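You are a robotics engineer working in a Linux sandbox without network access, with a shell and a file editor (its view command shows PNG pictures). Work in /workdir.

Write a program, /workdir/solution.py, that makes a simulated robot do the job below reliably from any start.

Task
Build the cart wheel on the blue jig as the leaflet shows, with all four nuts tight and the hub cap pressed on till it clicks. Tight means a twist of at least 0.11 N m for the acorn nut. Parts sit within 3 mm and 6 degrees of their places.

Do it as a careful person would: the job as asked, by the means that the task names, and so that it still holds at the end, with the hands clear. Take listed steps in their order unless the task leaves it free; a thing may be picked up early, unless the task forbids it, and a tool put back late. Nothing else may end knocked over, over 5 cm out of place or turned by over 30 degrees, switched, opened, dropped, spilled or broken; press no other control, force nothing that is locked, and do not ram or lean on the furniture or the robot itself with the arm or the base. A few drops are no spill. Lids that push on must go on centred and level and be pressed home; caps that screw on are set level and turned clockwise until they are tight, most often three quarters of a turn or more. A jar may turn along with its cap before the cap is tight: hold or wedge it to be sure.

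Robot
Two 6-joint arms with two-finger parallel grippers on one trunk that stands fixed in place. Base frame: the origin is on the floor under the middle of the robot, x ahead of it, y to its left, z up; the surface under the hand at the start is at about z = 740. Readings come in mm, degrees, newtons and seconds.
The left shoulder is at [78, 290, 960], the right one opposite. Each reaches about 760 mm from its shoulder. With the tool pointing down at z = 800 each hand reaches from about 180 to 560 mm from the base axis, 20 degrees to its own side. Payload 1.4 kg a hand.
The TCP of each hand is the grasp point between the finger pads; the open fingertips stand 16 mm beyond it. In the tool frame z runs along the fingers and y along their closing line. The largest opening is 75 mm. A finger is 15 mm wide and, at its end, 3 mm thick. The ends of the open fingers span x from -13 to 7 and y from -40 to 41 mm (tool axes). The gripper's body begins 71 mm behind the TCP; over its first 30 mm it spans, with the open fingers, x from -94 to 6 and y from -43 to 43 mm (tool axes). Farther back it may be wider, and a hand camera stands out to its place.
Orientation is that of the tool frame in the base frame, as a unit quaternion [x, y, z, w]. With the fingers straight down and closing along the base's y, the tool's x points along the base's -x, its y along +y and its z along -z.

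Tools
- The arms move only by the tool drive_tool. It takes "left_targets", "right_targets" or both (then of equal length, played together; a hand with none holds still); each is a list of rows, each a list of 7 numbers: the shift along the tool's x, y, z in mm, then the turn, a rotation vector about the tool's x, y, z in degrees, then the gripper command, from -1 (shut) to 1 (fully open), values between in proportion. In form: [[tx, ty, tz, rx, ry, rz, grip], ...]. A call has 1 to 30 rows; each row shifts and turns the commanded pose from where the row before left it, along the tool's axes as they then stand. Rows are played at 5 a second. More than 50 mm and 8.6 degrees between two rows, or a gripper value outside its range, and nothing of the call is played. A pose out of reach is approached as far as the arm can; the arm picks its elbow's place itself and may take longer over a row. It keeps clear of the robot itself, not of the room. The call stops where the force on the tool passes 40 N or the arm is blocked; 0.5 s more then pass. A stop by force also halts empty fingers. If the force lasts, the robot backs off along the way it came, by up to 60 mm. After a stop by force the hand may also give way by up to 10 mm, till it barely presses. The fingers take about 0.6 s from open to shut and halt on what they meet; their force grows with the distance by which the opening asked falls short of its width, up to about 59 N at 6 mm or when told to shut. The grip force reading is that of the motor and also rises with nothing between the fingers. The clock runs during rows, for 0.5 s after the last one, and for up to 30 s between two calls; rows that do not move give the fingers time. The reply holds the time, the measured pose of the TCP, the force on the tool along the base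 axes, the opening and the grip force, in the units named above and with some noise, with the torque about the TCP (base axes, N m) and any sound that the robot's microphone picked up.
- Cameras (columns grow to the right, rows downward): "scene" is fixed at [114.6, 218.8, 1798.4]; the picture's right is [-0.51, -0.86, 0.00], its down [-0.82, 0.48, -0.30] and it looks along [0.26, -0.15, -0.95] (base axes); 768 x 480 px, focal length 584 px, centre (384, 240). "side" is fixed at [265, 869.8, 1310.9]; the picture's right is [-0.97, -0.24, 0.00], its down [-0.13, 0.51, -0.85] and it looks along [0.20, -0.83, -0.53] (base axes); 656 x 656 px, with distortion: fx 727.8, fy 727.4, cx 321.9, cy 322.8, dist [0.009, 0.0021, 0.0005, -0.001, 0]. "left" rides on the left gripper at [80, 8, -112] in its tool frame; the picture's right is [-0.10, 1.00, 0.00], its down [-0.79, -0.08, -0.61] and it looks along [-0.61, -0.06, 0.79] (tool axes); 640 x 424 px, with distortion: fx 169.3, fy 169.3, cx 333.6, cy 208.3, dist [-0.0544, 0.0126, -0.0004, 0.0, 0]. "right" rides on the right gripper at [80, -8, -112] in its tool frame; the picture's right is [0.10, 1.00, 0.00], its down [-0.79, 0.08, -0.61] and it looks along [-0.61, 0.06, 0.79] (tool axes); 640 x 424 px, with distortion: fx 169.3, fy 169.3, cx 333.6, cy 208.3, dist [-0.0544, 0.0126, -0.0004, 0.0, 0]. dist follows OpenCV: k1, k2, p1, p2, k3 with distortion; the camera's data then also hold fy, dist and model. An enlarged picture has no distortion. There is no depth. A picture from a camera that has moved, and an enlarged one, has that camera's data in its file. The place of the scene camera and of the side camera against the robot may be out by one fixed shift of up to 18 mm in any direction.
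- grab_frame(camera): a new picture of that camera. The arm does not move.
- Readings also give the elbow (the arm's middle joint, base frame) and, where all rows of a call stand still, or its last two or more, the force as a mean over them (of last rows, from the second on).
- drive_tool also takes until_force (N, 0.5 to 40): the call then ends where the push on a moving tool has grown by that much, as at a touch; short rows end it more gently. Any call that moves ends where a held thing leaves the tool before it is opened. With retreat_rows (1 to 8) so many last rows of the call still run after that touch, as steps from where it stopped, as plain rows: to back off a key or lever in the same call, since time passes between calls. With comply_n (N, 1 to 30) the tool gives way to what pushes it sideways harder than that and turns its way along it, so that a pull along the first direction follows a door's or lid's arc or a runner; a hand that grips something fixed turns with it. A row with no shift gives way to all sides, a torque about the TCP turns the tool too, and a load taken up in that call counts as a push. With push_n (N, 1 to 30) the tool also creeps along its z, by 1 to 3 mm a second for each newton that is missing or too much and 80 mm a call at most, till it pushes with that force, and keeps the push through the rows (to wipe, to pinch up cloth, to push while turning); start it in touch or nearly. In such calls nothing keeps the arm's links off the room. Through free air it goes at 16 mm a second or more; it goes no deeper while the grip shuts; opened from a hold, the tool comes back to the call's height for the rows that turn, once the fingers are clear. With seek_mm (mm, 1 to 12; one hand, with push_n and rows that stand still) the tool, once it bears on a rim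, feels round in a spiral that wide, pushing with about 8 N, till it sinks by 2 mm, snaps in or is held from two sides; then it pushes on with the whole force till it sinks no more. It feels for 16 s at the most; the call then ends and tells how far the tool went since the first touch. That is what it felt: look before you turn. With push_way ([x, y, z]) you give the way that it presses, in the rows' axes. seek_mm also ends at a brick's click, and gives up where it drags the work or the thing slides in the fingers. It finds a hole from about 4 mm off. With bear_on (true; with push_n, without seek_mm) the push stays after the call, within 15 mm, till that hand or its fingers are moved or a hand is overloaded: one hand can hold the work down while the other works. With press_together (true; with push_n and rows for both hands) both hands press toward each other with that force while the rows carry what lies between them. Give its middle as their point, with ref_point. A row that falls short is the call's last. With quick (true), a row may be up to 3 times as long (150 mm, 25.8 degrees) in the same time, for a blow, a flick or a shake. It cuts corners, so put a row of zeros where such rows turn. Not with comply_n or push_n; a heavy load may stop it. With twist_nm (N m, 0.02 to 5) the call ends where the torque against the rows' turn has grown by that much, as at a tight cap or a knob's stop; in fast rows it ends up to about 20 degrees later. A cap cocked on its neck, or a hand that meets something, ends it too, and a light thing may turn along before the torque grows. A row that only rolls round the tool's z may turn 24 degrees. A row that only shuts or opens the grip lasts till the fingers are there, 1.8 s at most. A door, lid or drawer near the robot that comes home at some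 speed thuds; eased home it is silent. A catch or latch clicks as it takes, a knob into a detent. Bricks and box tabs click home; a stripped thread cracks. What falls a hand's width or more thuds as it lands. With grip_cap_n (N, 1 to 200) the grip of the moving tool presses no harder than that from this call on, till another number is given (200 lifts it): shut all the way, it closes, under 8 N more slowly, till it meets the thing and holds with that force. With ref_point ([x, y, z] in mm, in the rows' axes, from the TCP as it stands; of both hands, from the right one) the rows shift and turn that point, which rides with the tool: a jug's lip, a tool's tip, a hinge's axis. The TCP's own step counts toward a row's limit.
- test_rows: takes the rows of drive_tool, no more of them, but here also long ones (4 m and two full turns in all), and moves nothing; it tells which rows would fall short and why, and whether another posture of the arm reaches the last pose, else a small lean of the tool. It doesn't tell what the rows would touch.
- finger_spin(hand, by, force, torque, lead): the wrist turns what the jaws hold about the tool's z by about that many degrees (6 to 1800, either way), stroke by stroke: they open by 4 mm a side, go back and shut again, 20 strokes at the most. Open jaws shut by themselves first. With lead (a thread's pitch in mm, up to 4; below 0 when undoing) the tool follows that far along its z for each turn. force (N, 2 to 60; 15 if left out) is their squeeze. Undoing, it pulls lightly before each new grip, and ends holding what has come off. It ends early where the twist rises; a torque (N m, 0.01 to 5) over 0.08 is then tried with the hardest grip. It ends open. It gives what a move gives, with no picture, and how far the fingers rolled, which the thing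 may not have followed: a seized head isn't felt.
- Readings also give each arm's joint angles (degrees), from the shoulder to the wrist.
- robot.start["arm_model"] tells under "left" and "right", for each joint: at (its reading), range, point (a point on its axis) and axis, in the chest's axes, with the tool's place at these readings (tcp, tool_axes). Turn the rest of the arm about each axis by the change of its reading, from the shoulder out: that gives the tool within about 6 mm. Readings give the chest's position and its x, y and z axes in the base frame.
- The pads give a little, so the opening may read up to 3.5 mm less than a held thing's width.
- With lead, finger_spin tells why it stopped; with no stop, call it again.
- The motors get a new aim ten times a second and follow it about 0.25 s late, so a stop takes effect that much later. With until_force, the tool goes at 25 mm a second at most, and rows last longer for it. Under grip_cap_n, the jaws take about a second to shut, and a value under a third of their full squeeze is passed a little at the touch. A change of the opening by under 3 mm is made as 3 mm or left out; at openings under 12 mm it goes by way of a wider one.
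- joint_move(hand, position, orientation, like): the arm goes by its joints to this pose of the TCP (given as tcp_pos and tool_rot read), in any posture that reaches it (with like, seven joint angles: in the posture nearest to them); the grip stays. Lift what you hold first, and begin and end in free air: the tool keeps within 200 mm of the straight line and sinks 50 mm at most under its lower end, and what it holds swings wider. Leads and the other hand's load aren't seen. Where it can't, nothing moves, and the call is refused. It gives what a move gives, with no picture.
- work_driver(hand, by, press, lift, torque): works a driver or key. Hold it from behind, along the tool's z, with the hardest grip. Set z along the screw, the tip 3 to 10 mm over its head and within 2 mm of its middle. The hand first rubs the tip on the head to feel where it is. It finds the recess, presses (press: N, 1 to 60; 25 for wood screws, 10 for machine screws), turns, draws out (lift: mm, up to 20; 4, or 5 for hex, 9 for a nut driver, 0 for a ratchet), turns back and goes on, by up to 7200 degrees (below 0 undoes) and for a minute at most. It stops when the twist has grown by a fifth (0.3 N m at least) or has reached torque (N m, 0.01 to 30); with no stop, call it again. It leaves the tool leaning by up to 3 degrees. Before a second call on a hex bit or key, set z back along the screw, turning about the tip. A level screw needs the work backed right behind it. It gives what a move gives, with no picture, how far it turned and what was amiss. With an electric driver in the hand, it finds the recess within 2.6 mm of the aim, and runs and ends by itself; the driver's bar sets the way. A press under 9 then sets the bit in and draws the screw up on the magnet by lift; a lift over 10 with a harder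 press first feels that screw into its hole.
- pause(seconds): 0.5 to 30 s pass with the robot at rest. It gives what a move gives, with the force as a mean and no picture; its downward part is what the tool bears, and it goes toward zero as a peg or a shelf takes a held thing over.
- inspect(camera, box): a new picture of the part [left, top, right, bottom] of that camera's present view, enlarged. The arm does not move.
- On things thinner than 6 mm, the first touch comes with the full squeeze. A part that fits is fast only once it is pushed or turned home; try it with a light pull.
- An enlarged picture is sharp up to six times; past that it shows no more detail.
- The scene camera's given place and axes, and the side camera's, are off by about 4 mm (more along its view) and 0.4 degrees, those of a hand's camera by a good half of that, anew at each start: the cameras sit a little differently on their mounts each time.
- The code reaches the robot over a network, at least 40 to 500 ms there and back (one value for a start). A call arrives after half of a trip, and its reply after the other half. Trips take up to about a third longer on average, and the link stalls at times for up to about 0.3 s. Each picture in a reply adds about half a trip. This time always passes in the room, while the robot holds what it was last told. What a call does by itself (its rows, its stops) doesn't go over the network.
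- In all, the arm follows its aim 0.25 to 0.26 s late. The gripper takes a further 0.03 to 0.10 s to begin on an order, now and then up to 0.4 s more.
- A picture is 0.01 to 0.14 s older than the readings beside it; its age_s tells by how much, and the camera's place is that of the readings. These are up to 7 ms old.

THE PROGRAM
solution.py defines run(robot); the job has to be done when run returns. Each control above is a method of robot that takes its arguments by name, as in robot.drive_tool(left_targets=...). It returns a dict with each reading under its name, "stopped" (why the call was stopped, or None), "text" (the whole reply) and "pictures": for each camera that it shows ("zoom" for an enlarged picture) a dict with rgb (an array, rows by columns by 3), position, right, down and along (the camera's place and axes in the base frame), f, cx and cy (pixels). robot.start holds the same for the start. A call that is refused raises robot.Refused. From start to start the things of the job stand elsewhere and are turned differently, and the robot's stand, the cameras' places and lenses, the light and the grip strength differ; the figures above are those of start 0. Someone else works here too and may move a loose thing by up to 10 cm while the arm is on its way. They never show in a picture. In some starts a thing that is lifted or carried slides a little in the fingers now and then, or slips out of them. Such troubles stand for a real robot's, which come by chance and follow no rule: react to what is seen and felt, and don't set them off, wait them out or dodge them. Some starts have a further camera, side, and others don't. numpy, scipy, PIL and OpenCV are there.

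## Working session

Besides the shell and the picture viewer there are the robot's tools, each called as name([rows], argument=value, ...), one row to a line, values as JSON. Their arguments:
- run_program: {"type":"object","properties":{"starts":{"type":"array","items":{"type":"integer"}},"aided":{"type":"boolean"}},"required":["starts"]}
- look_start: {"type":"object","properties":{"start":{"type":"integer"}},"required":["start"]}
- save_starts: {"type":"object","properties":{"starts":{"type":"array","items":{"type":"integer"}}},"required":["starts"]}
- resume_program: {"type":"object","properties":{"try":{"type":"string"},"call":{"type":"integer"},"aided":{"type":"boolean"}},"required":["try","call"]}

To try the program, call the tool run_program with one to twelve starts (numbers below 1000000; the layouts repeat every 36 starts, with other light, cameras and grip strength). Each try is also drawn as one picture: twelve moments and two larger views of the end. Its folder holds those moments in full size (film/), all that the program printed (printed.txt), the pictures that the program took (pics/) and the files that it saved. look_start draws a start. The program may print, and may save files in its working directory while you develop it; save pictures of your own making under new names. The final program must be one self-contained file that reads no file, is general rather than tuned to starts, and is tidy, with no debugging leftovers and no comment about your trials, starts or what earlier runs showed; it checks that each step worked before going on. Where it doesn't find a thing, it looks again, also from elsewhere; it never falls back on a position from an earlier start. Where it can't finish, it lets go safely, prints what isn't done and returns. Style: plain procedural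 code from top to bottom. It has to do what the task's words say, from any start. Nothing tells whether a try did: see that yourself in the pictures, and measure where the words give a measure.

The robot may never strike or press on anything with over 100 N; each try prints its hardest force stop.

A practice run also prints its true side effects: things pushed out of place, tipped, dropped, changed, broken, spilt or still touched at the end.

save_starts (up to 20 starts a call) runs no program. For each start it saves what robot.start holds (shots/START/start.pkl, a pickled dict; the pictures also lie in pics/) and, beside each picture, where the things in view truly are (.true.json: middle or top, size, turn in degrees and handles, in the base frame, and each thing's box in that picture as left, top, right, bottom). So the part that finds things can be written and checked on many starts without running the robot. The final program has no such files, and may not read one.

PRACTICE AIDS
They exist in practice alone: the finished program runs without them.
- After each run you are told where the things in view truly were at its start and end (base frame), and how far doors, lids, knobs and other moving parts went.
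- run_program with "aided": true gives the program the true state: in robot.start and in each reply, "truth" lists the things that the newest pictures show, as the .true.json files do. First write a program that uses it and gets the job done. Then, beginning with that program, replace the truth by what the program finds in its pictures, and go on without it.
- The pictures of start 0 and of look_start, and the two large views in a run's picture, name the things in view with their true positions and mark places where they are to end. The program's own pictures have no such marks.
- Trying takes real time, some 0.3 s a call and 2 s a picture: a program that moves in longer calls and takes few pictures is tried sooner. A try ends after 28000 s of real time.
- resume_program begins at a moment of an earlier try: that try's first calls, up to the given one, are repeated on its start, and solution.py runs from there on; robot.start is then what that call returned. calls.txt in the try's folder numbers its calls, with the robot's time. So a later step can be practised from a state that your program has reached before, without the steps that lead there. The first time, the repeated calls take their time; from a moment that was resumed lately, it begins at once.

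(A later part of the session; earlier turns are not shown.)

```bash
cd /workdir && cat src/p8_place.py
```

```text
# ---------------------------------------------------------------- setting a part in

# height of the seat on the jig; heights over it at which the part meets its guide, and at which the fingers let it go
Seat = namedtuple('Seat', 'height entry release')
SEATS = {
    'bolt': Seat(35.9, 4.6, 0),
    'lower bearing': Seat(12.8, 59.5, 0),
    'spacer': Seat(24.8, 47.5, 0),
    'red rim half': Seat(10.7, 17, 0),
    'upper bearing': Seat(54, 18.3, 7),
    'tyre': Seat(14, 28.5, 13),
    'white rim half': Seat(44.3, 21.7, 11),
    'washer': Seat(47.3, 10.5, 1),
    'nut': Seat(50.3, 7.8, 7),
    'seal': Seat(66, 6.3, 0),
    'cap': Seat(48.1, 25.9, 11.9),
}
WATCHES = [(-10, 200, 128), (-80, 200, 112), (30, 205, 155)]
PITCH = 1.25
TIGHT = 0.35    # N m as read, of which the joints' friction takes up to half

# kind: radius and height at which the fingertips press on it, and their opening
PRESSES = {
    'upper bearing': (0, 12, 17),
    'tyre': (83, 41, 0),
    'white rim half': (65, 14.6, 0),
    'seal': (0, 7.8, 17),
    'cap': (0, 30.7, 8),
}


def adopt(view):
    """Takes the view's measured pose for that of its hand."""
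    arm = arms[view['hand']]
    if min(norm(arm['q'] - q) for q, _, _ in arm['sightings']) > 10:
        record(view)
    arm['patch'] = view['pose'] @ inv(model_pose(view['hand'], arm['q'], arm['play']))


def watch(hand, place=WATCHES[0], way=travel):
    """Sets the hand's camera to look at the jig from the side."""
    spot = world['jig']['pose'][:3, 3] + np.multiply(place, [1, SIDE[hand], 1])
    target = within_reach(hand, spot, heading(hand, spot), 25)
    if norm(untwist(inv(target) @ hand_pose(hand))) > 20:
        way(hand, target, opening=0)


def sight(part, reach=3):
    """Both cameras measure their hands and the part, held or not, against what is built."""
    fixed, size = [thing for thing in assembly() if thing is not part], KINDS[part['kind']].outer
    span = 2.2 * size + 110 if size > 50 else 150 if any(thing['kind'] == 'red rim half' for thing in fixed) else 115
    views = [view for view in (look(hand, apply(place_of(part), (0, 0, -3)), span) for hand in SIDE) if view]
    playing = [(thing, [0.3, 0.3, 0, 0, 0, 0.3]) for thing in fixed if thing['kind'] == 'white rim half']
    unsure, part['match'] = views, 0
    for wide in (reach, 14):
        for view in unsure:
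            view['pose'] = hand_pose(view['hand'])
            align(view, fixed, place_of(part)[:3, 3], wide, [part])
        if unsure:
            fit(views, fixed, [(view, [2, 2, 2, 0.5, 0.5, 0.5]) for view in views] + playing, [part])
            unsure = [view for view in views if view['match'] <= 0.42]
    if unsure: dbg('UNSURE', [(v['hand'], v['match'], v['count']) for v in views])  #D
    views = [view for view in views if view['match'] > 0.42]
    if not views:
        return False
    before = part['pose']  #D
    was = [hand_pose(v['hand']) for v in views]  #D
    for view in views:
        adopt(view)
    found = (measure_held if part['holder'] else measure_built)(views, part, fixed)
    dbg('sight', DEV['fits'], [(t['kind'][:3], round(t['match'], 2), t['count']) for t in (*fixed, part) if t['count'] > 100 or t is part], untwist(inv(before) @ part['pose']), *[untwist(inv(w) @ v['pose'])[:3] for w, v in zip(was, views)])  #D
    return found


def sight_surely(part, reach, content):
    """Sights the part, and again from other places until content says that this will do."""
    found = sight(part, reach)
    for place in (*WATCHES[1:], WATCHES[0]):
        if found and content(part):
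            break
        watch(OTHER[part['hand']], place, move)
        found = sight(part, 8)
    return found


def facing(part, seat, yaw):
    """The seat, turned so that the hand holds the part on it with that yaw."""
    return seat @ pose(rz(yaw - yaw_of(over(part, seat, 0))))


def swing_of(nut, seat):
    """The hand's first and last yaw in a stroke that turns the nut."""
    others = [thing for thing in assembly() if thing is not nut]
    return best_swing(np.array([merit(nut['holder'], over(nut, facing(nut, seat, yaw), 0), 26, others) for yaw in YAWS]))[1:]


def turned_seat(part, seat):
    """The seat, turned to that one of its equal positions which suits the holding hand best."""
    kind, hand = part['kind'], part['holder']
    if kind == 'nut':
        return facing(part, seat, swing_of(part, seat)[0])
    seats = [seat @ pose(rz(yaw)) for yaw in range(0, 360, KINDS[kind].symmetry or 5)]
    return max(seats, key=lambda turned: merit(hand, over(part, turned, SEATS[kind].release), GRIPS[kind].width + 10, assembly())
               - 3 * out_of_sight(hand, over(part, turned, SEATS[kind].entry), apply(seat, (0, 0, SEATS[kind].entry))))


def out_of_sight(hand, target, point):
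    """Whether the hub hides the point from the hand's camera."""
    hub = shape(tubes=[(0, 20, 0, 68)])
    point, eye = apply(inv(world['jig']['pose']), [point, (target @ arms[hand]['mount'])[:3, 3]])
    return hidden(point[None], eye, hub, 0)[0]


def over(part, seat, height):
    """The hand's pose that holds the part at that height over the seat."""
    return shift(z=height) @ seat @ inv(part['pose'])


def offset(part, seat):
    """Shift and turn of the part from its seat, in the world's axes."""
    place = place_of(part)
    return np.r_[place[:3, 3] - seat[:3, 3], untwist(place @ inv(seat))[3:]]


def line_up(part, seat, entry):
    """Corrects the hand until the part would meet its guide, if the shoulder alone lowered it."""
    kind = part['kind']
    lean = 1.2 if KINDS[kind].outer > 50 else 2.5
    keyed = KINDS[kind].symmetry > 0 and kind != 'nut'
    allowed = np.array([0.7, 0.7, 1.5, lean, lean, 4 if not keyed else 2.2 if kind == 'bolt' else 0.8])
    for nudges in (3, 3, 2, 0):
        sight(part, 3)
        for count in range(nudges + 1):
            miss = offset(part, seat if keyed else seat @ pose(rz(yaw_of(place_of(part)) - yaw_of(seat))))
            gap = miss[2] - entry
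            miss[:3] = *(miss[:3] + shoulder_way(part['holder'], place_of(part)[:3, 3])[0] * gap)[:2], gap - np.clip(gap, 2, 6)
            good = norm(miss / allowed) < 1.5
            if good or count == nudges:
                break
            nudge(part['holder'], -miss, part['pose'][:3, 3], allowed)
        dbg('   line', count, gap, miss)  #D
        if good and count == 0:
            return


def wiggle(part, seat, height, push, shake, turns=2):
    """Presses the part towards that height over its seat, with a small circling force to free it."""
    hand, point = part['holder'], place_of(part)[:3, 3]
    arm, miss, step = arms[hand], offset(part, seat), np.zeros(6)
    wish = -np.r_[1.3 * miss[:2], np.clip(miss[2] - height, 0, 10), miss[3:]]
    rows = jacobian(hand, arm['q'], point)
    if push > 2 or turns == 1:
        step = np.linalg.solve(rows, wish * [0.3, 0.3, 1, 0.5, 0.5, 0])
    else:
        step[[1, 3, 4]] = np.linalg.solve(rows[:3, [1, 3, 4]], wish[:3])
    arm['side'] = np.eye(6)[1] + np.clip(step, -1, 1) * [0, 0, 1, 0, 0, 0]
    middle = arm['q'] + step + trail(hand, arm['side'])
    send(hand, [middle + bend(hand, point, rz(60 * k) @ [shake * share, 0, -push])
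                for k, share in enumerate([0, 0.7, *[1] * (6 * turns - 3), 0.7, 0.4, 0])])


def on_guide(part):
    depth, slack = (-0.5, 1.3) if part['kind'] == 'nut' else (2.5, 3)
    miss = offset(part, part['seat'])
    return miss[2] < SEATS[part['kind']].entry - depth and norm(miss[:2]) < slack


def enter(part):
    """Brings the part onto its guide, with another try wherever it comes to rest beside it."""
    hand, seat, entry = part['holder'], part['seat'], SEATS[part['kind']].entry
    for _ in range(6):
        move(hand, over(part, seat, entry + 5), pace=6, free=offset(part, seat)[2] > entry + 3)
        line_up(part, seat, entry)
        sink(hand, place_of(part)[:3, 3], offset(part, seat)[2] - entry + (3.25 if part['kind'] == 'nut' else 4.75))
        for shake in (1, 2, 0):
            found = sight(part)
            dbg('   enter', offset(part, seat), arms[hand]['force'])  #D
            if found and on_guide(part):
                return
            if shake == 0 or norm(offset(part, seat)[:2]) > 2.6:
                break
            wiggle(part, seat, entry - 5, 2, shake)
    raise Trouble(f"the {part['kind']} does not go into its place")


def lead_down(part):
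    """Leads the part down its guide as far as the fingers have room, pressing harder while it sticks."""
    seat, height, push = part['seat'], SEATS[part['kind']].release, 1
    while push < 34:
        before = offset(part, seat)[2]
        if before < height + 0.8:
            sight(part)
            before = offset(part, seat)[2]
            if before < height + 0.8:
                return
        wiggle(part, seat, height - 2, push, 1, 1)
        dbg('   lead', push, offset(part, seat), arms[part['holder']]['force'])  #D
        if before - offset(part, seat)[2] < 4:
            push += 3
    sight(part)
    dbg('   led', offset(part, seat), arms[part['holder']]['force'])  #D


def let_go(part, slipped):
    """Opens the fingers and looks where the part has come to rest; False if that is not over its seat."""
    guided = on_guide(part)
    open_hand(part)
    if norm(offset(part, part['seat'])[:2]) > 20:
        return False
    world['built'].append(part)
    found = sight_surely(part, 3, lambda _: seated(part) or part['match'] > 0.7)
    dbg('RESTS', part['kind'], offset(part, part['seat']), part['match'])  #D
    return part['match'] > 0.6 if slipped else found or guided


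def grip_again(part):
    """Grips a part that rests short of its seat, as it was held before."""
    hand, kind, seat = part['hand'], part['kind'], part['seat']
    target = shift(*offset(part, seat)[:3]) @ seat @ inv(part['grip'])
    move(hand, shift(z=max(-miss_of(hand, target, CORNER)[2], 20)) @ target, target, pace=8, opening=GRIPS[kind].width + 12)
    sight(part)
    settle(hand, shift(*offset(part, seat)[:3]) @ seat @ inv(part['grip']), CORNER, (1.2, 1.2, 0.8, 2, 2, 2))
    close_on(hand, kind, hand_pose(hand))
    hold(hand, part, part['grip'])
    if not holds(hand, kind):
        raise Slip(f'the fingers have missed the {kind}')
    sight(part)


def press(part, spot, opening, force):
    """Presses on a spot of the part with the fingertips."""
    hand, goal = part['hand'], pose(at=spot)
    target = max((pose(pointing(yaw, tilt), spot) @ shift(*-CORNER) for yaw in YAWS for tilt in range(12, 50, 6)),
                 key=lambda p: merit(hand, shift(z=3) @ p, opening, assembly()) + 3 * abs(p[2, 2]))
    tip = {'holder': hand, 'pose': inv(target) @ goal}
    move(hand, over(tip, goal, max(offset(tip, goal)[2], 20)), over(tip, goal, 8), pace=10, opening=opening)
    sight(part)
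    settle(hand, over(tip, goal, 4), CORNER, (0.9, 0.9, 2, 3, 3, 5))
    sink(hand, spot, offset(tip, goal)[2] + 2)
    for push in np.linspace(0, force, 5)[1:]:
        wiggle(tip, goal, -3, push, 1, 1)
        dbg('   press', push, offset(tip, goal), arms[hand]['force'])  #D
        if part['kind'] == 'cap' and clicked():
            break
    relax(hand)
    move(hand, shift(z=30) @ hand_pose(hand), pace=8)
    sight_surely(part, 3, lambda _: seated(part) or part['match'] > 0.7)
    dbg('PRESSED', part['kind'], offset(part, part['seat']), part['match'])  #D


def clicked():
    return any('snap' in sound or 'click' in sound for sound in world['heard'])


def seated(part):
    miss = offset(part, part['seat'])
    return norm(miss[:2]) < 2.5 and miss[2] < (1 if part['kind'] in PRESSES else 1.4) and norm(miss[3:5]) < 4


def count_in(part):
    """A part that has been seen on its seat serves as a landmark from then on, unless it is covered."""
    kind, seat = part['kind'], part['seat']
    slack = offset(part, seat)[:2] * (kind in ('tyre', 'white rim half', 'washer'))
    part['pose'] = shift(*slack) @ seat @ pose(rz(yaw_of(part['pose']) - yaw_of(seat)))
    part['shape'] = BUILT_SHAPES.get(kind, part['shape'])


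def press_home(part):
    """Presses a part that has stopped short of its seat, on its highest side if it is wide."""
    radius, top, opening = PRESSES[part['kind']]
    for force in (20, 28, 32, 32):
        if seated(part) and (part['kind'] != 'cap' or clicked()):
            return
        spots = apply(part['pose'], corners(12, 2 * radius, top))
        press(part, spots[spots[:, 2].argmax()], opening, force)


def swing(hand, holding, first, last, step, push=0):
    """Turns the hand about a stud from one yaw to another; holding gives its pose for a yaw."""
    path = [joints_for(hand, holding(first + (last - first) * share)) for share in eased(int(abs(last - first) / step) + 2)]
    pressing = [bend(hand, apply(holding(first), CORNER), [0, 0, -push], q) for q in path]
    follow(hand, path, extra=pressing, free=False, quick=step > 5)


def start_nut(nut):
    """Turns the nut onto its bolt until it holds against a light pull. Its seat turns with it."""
    hand, seat, entry = nut['holder'], nut['seat'], SEATS['nut'].entry
    first, last = swing_of(nut, seat)
    for _ in range(6):
        enter(nut)
        swing(hand, lambda yaw: over(nut, facing(nut, seat, yaw), entry - 1.5), first, last, 4, 2.5)
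        relax(hand)
        move(hand, shift(z=8) @ hand_pose(hand), pace=3, free=False)
        found, miss = sight(nut), offset(nut, seat)
        dbg('   pulled', first, last, miss)  #D
        if found and miss[2] < entry + 0.8 and norm(miss[:2]) < 2:
            nut.update(seat=facing(nut, seat, yaw_of(hand_pose(hand))), started=True)
            return
    raise Trouble('a nut does not catch its thread')


def torque_on(hand, seat):
    """The torque with which the hand turns something clockwise about the seat, its joints' friction included."""
    arm = arms[hand]
    return (arm['moment'] + np.cross(hand_pose(hand)[:3, 3] - seat[:3, 3], arm['force']) / 1000)[2]


def stroke(hand, holding, seat, start, end, step):
    """Grips the nut and turns it in steps. Tells whether it resisted: by its torque, or by prising the jaws apart."""
    set_fingers(hand, 0, 3)
    width = arms[hand]['width']
    yaws = np.linspace(start, end, int((start - end) / step + 0.7) + 1)
    for first, last in zip(yaws, yaws[1:]) if holds(hand, 'nut') else ():
        swing(hand, holding, first, last, 10 if step > 30 else 4)
        dbg('   stroke', first, yaw_of(hand_pose(hand)), arms[hand]['width'], arms[hand]['moment'][2], torque_on(hand, seat), miss_of(hand, holding(last), CORNER)[:3])  #D
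        if torque_on(hand, seat) > TIGHT or arms[hand]['width'] > width + 0.8:
            return True
    return False


def tighten(nut):
    """Turns the nut down stroke by stroke, until it is seated and has resisted in two strokes running."""
    seat, others = nut['seat'], [thing for thing in assembly() if thing is not nut]
    plans = []
    for hand, tilt in itertools.product(SIDE, range(18, 55, 6)):
        worth, *ends = best_swing(np.array([merit(hand, grasp_at('nut', seat, yaw, tilt, 0, 2), 23, others) for yaw in YAWS]))
        plans.append((worth - 0.05 * tilt, hand, tilt, *ends))
    _, hand, tilt, first, last = max(plans)
    nut['hand'] = hand
    dbg('plan', max(plans))  #D
    height, flat = offset(nut, seat)[2], yaw_of(nut['pose']) + 30

    def holding(yaw):
        return grasp_at('nut', seat, yaw, tilt, 0, max(height, 0) + 1)
    watch(OTHER[hand])
    travel(hand, shift(z=30) @ holding(last), 23)
    sight(nut, 6)
    move(hand, holding(last), pace=8)
    unseen, resisted = 360, False
    for _ in range(3000 // (first - last) + 4):
        start = first + 5 - (first + 5 - flat) % 60
        start += 60 * (start < last + 15)
        swing(hand, holding, yaw_of(hand_pose(hand)), start, 10)
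        if (unseen > 300 or resisted) and sight(nut):
            height, unseen = (height + offset(nut, seat)[2]) / 2, 0
            dbg('   nut', height, offset(nut, seat), nut['match'])  #D
        settle(hand, holding(start), CORNER, (2.5, 2.5, 2, 3, 3, 6), 2)
        step = 7 if resisted else 20 if height < 0.9 else 120
        was, resisted = resisted, stroke(hand, holding, seat, start, last, step)
        flat = yaw_of(hand_pose(hand))
        relax(hand, 23)
        unseen, height = unseen + start - flat, height - (start - flat) * PITCH / 360
        nut['pose'] = seat @ pose(rz(flat - 30 - yaw_of(seat)), (0, 0, max(height, 0)))
        if was and resisted and height < 1:
            move(hand, shift(z=35) @ hand_pose(hand), pace=8)
            return
    raise Trouble('a nut does not get tight')


def carry(part):
    """Holds a part that has been taken over its seat, the other hand watching."""
    kind, hand = part['kind'], part['holder']
    watch(OTHER[hand])
    part['seat'] = turned_seat(part, part['seat'])
    travel(hand, over(part, part['seat'], max(SEATS[kind].entry + 18, PIN_TOP + 12 - SEATS[kind].height)))
    if not sight_surely(part, 8, lambda _: True):
        raise Trouble(f'the {kind} is not to be seen in the fingers')
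    if joint_room(hand, over(part, part['seat'], SEATS[kind].entry)) < -3:
        raise Trouble(f'the {kind} lies askew in the fingers')


def bring(part):
    """Brings a part onto its guide and down it; False if it has ended somewhere else."""
    try:
        if 'grip' in part:
            grip_again(part)
        elif take(part):
            carry(part)
        else:
            return False
        if part['kind'] == 'nut':
            start_nut(part)
        else:
            if not on_guide(part):
                enter(part)
            lead_down(part)
        return let_go(part, False)
    except Slip as slip:
        print(slip)
        dbg('SLIP', place_of(part)[:3, 3])  #D
        return let_go(part, True)
    except Trouble as trouble:
        if not part['holder']:
            raise
        print(trouble)
        dbg('PUT BACK', trouble)  #D
        put_back(part)
        return False


def next_part(kind, stud):
    """The nearest loose part of that kind, with its seat."""
    for _ in range(3):
        parts = [thing for thing in world['loose'] if thing['kind'] == kind]
        if parts:
            part = min(parts, key=lambda thing: thing['pose'][0, 3])
            part['seat'] = world['jig']['pose'] @ pose(rz(30 if kind == 'bolt' else 0), (*stud, SEATS[kind].height))
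            return part
        survey(wanted=kind)
    raise Trouble(f'no {kind} was found')


def build_in(kind, stud):
    """Builds one part in, and does again what has not worked."""
    part, world['heard'] = None, []
    for _ in range(7):
        part = part or next_part(kind, stud)
        if not bring(part):
            forget(part)
            survey(part['pose'][:3, 3], kind)
            part = None
            continue
        if kind in PRESSES:
            press_home(part)
        if part.get('started'):
            tighten(part)
        if seated(part):
            count_in(part)
            return
    raise Trouble(f'the {kind} does not get onto its seat')


# ---------------------------------------------------------------- the job

MIDST = [(0, 0)]
LEAFLET = [(kind, stud) for kind, studs in (
    ('bolt', STUDS), ('lower bearing', MIDST), ('spacer', MIDST), ('red rim half', MIDST), ('upper bearing', MIDST),
    ('tyre', MIDST), ('white rim half', MIDST), ('washer', STUDS), ('nut', STUDS), ('seal', MIDST), ('cap', MIDST),
) for stud in studs]


def clear_away():
    """Sets down what is still held, and takes both hands out of the way."""
    for hand, arm in arms.items():
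        if arm['held']:
            put_back(arm['held'])
        elif arm['width'] < 45 and hand_pose(hand)[2, 3] < TABLE + 100:
            relax(hand, arm['width'] + 8)
    for hand in SIDE:
        park(hand)


def run(robot):
    steps = list(LEAFLET)
    wake(robot)
    try:
        get_ready()
        survey()
        while steps:
            build_in(*steps[0])
            steps.pop(0)
    except (Trouble, robot.Refused) as trouble:
        print(f'Stopped: {trouble}.')
    try:
        clear_away()
    except (Trouble, robot.Refused) as trouble:
        print(f'The hands are not clear: {trouble}.')
    print('Not done: ' + ', '.join(kind for kind, _ in steps) if steps else 'The wheel is built.')
```

```bash
cd /workdir && ls runs | tail -30 && cat lg dev/stats.py /tmp/a.py /tmp/c.py dev/off.py dev/pics.py dev/fits.py; nproc
```

```text
035_start8
036_start8
037_start8
038_start8
039_start0
039_start1
039_start10
039_start11
039_start12
039_start2
039_start3
039_start4
039_start5
039_start6
039_start7
039_start9
040_start2
041_start8
042_start10
042_start11
042_start12
042_start13
042_start14
042_start15
042_start16
042_start17
042_start2
042_start4
042_start5
042_start9
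#!/bin/bash
# lg [run] : log of the newest (or given) run, squeezed
r=${1:-$(ls -t /workdir/runs | head -1)}; cat /workdir/runs/$r/log.txt | sed 's/  */ /g; s/\[ /[/g; s/ \]/]/g; s/np.float64//g; s/np.int64//g' | cut -c1-${W:-260}; tail -n 6 /workdir/runs/$r/printed.txt
# stats.py PREFIX : per kind statistics of a batch of runs
import re,glob,sys,collections,numpy as np
np.set_printoptions(precision=1,suppress=True,linewidth=200)
D=collections.defaultdict(lambda:collections.defaultdict(list))
num=lambda s:[float(x) for x in re.findall(r'-?\d+\.?\d*',s)]
for f in sorted(glob.glob(f'runs/{sys.argv[1]}*/log.txt')):
    s=f.split('start')[1].split('/')[0]
    if s in sys.argv[2:]: continue
    kind=None;n=collections.Counter()
    for l in open(f,errors='ignore'):
        m=re.match(r'\[(\d+)\|(\d+)s\] *(.*)',l)
        if not m: continue
        c,t,x=int(m[1]),int(m[2]),m[3]
        if x.startswith('STEP'): kind=x.split("'")[1];t0=t;n=collections.Counter();step=x.split()[1];push=0
        if not kind: continue
        d=D[kind];tag=f'{s}:{c}'
        if x.startswith('enter'): n['enter']+=1
        if x.startswith('lead'): push=num(x)[0]
        if x.startswith('find_again failed'): d['lost'].append(tag)
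        elif x.startswith('find_again'): d['find'].append(num(x)[0])
        if x.startswith('in hand'): v=num(x);d['hand'].append(v[1]);d['odd']+=[f'{tag} hand {v[1]} {np.array(v[3:9])}']*int(v[1]<.5 or np.linalg.norm(v[3:6])>3 or np.linalg.norm(v[6:8])>4)
        if x.startswith('RESTS'): v=num(x);d['rest'].append(v[-1]);d['z'].append(v[2]);d['odd']+=[f'{tag} rest {v[-1]} {np.array(v[:6])}']*int(kind in('bolt','lower bearing','spacer','red rim half','washer') and (v[-1]<.5 or abs(v[2])>1 or np.hypot(*v[:2])>2))
        if x.startswith('PRESSED'): n['press']+=1
        if x.startswith('CHECKPOINT') and 'trouble' not in x: d['time'].append(t-t0);d['enter'].append(n['enter']);d['press'].append(n['press']);d['push'].append(push)
for k,d in D.items():
    print('==',k,len(d['time']),*[f"{a} {min(d[a]):.2f}/{np.median(d[a]):.2f}/{max(d[a]):.2f}" for a in('find','hand','rest','z') if d[a]],*[f"{a} {np.median(d[a]):.0f}/{max(d[a]):.0f}" for a in('time','enter','push','press') if d[a]],'lost',d['lost'])
    for o in d['odd']: print('     ',re.sub(' +',' ',o))
exec(open('dev/off.py').read())
def load(p):
    w,a,c=pickle.load(open(f'runs/{p}.pkl','rb'));world.update(w);arms.update(a)
    for t in [world['jig'],*world['loose'],*world['built']]: t['shape']=SHAPES[t['kind']]
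if __name__=='__main__':
  load('039_start12/state_4')
  t=[t for t in world['loose'] if t['kind']=='lower bearing'][0]
  print(t['pose'][:3,3])
  for yaw,tilt in((30,24),(30,12),(20,12),(20,36),(0,24)):
    g=grasp_at('lower bearing',t['pose'],yaw,tilt,0);print(yaw,tilt,joints_for('left',g),merit('left',g,42,[x for x in everything() if x is not t]))
import sys;sys.argv=['x'];exec(open('/tmp/a.py').read().split("if __name__")[0])
for s in (0,1,2,3,4,5,6,7,9,10,11,12):
    load(f'039_start{s}/state_0')
    W=[t for t in world['loose'] if t['kind']=='washer']
    P=np.array([t['pose'][:2,3] for t in W])
    if len(P)<2: print(s,'few');continue
    d=np.linalg.svd(P-P.mean(0))[2][0];rail=wrap(np.arctan2(d[1],d[0])/RAD-90,180)
    out=[]
    for t in W:
        t['pose'][2,3]=757;around=[x for x in everything() if x is not t];row=[]
        for lim in (4,12,40):
            row.append(max((round(merit(h,grasp_at('washer',t['pose'],rail+dy,tilt,0,0,14),33,around)),h[0],dy,tilt) for h in SIDE for dy in range(-lim,lim+1,4) for tilt in range(18,55,6)))
        out.append((t['pose'][:2,3].round(),row))
    print(s,round(rail),*min(out,key=lambda o:o[1][0]))
# offline helpers
import sys,glob,pickle,copy,time,os
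os.chdir('/workdir');sys.path.insert(0,'/workdir')
for _f in sorted(glob.glob('src/p[0-9]*.py')): exec(compile(open(_f).read(),_f,'exec'))
for _f in glob.glob('v/[ab].png'): os.remove(_f)
np.set_printoptions(precision=2,suppress=True,linewidth=200)
from sheet import sheet
def dbg(*a): print(*[f'{x:.2f}' if isinstance(x,(float,np.floating)) else x for x in a])
def keep(*a,**k): pass
import functools
@functools.lru_cache(None)
def records(run,tag=None):
    run=run if run.startswith('runs') else 'runs/'+run;out=[]
    with open(run+'/views.pkl','rb') as f:
        while True:
            try: r=pickle.load(f)
            except (EOFError,pickle.UnpicklingError): break
            r['run']=run
            if tag in (None,r['tag']): out.append(r)
    return out
def revive(r,pre=False):
    for h in SIDE: arms.setdefault(h,{})['mount']=r['mounts'][h]
    nv=len(r['views']);V,T=(r['pre'][:nv],r['pre'][nv:]) if pre else (r['views'],r['things'])
    fs=sorted(glob.glob(r['run']+'/pics/*_zoom.png'),key=lambda f:int(f.split('/')[-1].split('_')[0]))
    if len(fs)>max(v['n'] for x in records(r['run']) for v in x['views']) and not os.path.exists(r['run']+'/state_cal.pkl'): fs=fs[1:]
    V=[dict({'mount':r['mounts'][v['hand']],**copy.deepcopy(v)},rgb=cv2.imread(fs[v['n']-1])[...,::-1].copy(),slopes={}) for v in V]
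    T=[dict(copy.deepcopy(t),shape=(BUILT_SHAPES if t['kind'] in BUILT_SHAPES and 'seat' in t and abs(t['pose'][2,3]-t['seat'][2,3])<.3 else SHAPES)[t['kind']] if t['kind'] in SHAPES else finger_shape(V[0]['width'])) for t in T]
    return V,T
def draw(v,things=(),views=None,screens=(),k=1,crop=None,gamma=1,text=''):
    im=(255*(v['rgb'][...,::-1]/255.)**gamma).astype('u1');im=cv2.resize(im,None,fx=k,fy=k,interpolation=cv2.INTER_CUBIC);views=views or [v];box=None
    for t in things:
        sc=[*things,*screens]+([fingers_of(u) for u in views] if t['kind']!='fingers' else [])
        p,s,n=visible_edges(v,t,views,sc)
        if not len(p): continue
        d,w=nearest_edges(v,s,n,2)
        for u,g in zip(s,(abs(d)<1.3)&(w>.5)): cv2.circle(im,tuple(int(x) for x in (u+.5)*k*8-4),8,(0,255,0) if g else (255,0,255),-1,cv2.LINE_AA,3)
        if t is crop: box=s
    if box is not None:
        lo,hi=box.min(0)*k,box.max(0)*k;m=(lo+hi)/2;r=int((hi-lo).max()*.7+10);im=cv2.getRectSubPix(im,(2*r,2*r),(float(m[0]),float(m[1])))
        im=cv2.resize(im,(400,400),interpolation=cv2.INTER_AREA if r>200 else cv2.INTER_CUBIC)
    cv2.putText(im,f"{v['call']} {text}",(3,16),0,.55,(0,255,255),1);return im
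# pics.py run call call ... : the pictures taken at (or first after) those calls
exec(open('dev/off.py').read())
run='runs/'+sys.argv[1];R=records(run,'fit');ims=[]
for c in map(int,sys.argv[2:]):
    rs=[r for r in R if r['call']>=c];r=[x for x in rs if x['call']==rs[0]['call']][-1]
    V,T=revive(r)
    for v in V: ims.append(draw(v,[] if os.environ.get('RAW') else T[:r['n']],V,T[r['n']:],gamma=float(os.environ.get('G',1)))[::-1,::-1].copy());cv2.putText(ims[-1],f"{r['call']} {v['hand']}",(3,16),0,.55,(0,255,255),1)
sheet(ims,'v/a.png',int(os.environ.get('C',3)),int(os.environ.get('W',480)))
# fits.py run id id ... : draws the views of those fits (negative = from the end)
exec(open('dev/off.py').read())
R=records(sys.argv[1],'fit');ims=[];k=float(os.environ.get('K',1))
for a in sys.argv[2:]:
    pre=a.endswith('p');i=int(a.rstrip('p'));r=R[i] if i<0 else [r for r in R if r['id']==i][0]
    V,T=revive(r,pre)
    for v in V: ims.append(draw(v,[] if os.environ.get('RAW') else T[:r['n']],V,T[r['n']:],k=k,gamma=float(os.environ.get('G',1)))[::-1,::-1].copy());cv2.putText(ims[-1],f"{r['id']} {v['hand']}",(3,16),0,.55,(0,255,255),1)
sheet(ims,'v/a.png',int(os.environ.get('C',2)),int(os.environ.get('W',640)))
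2
```

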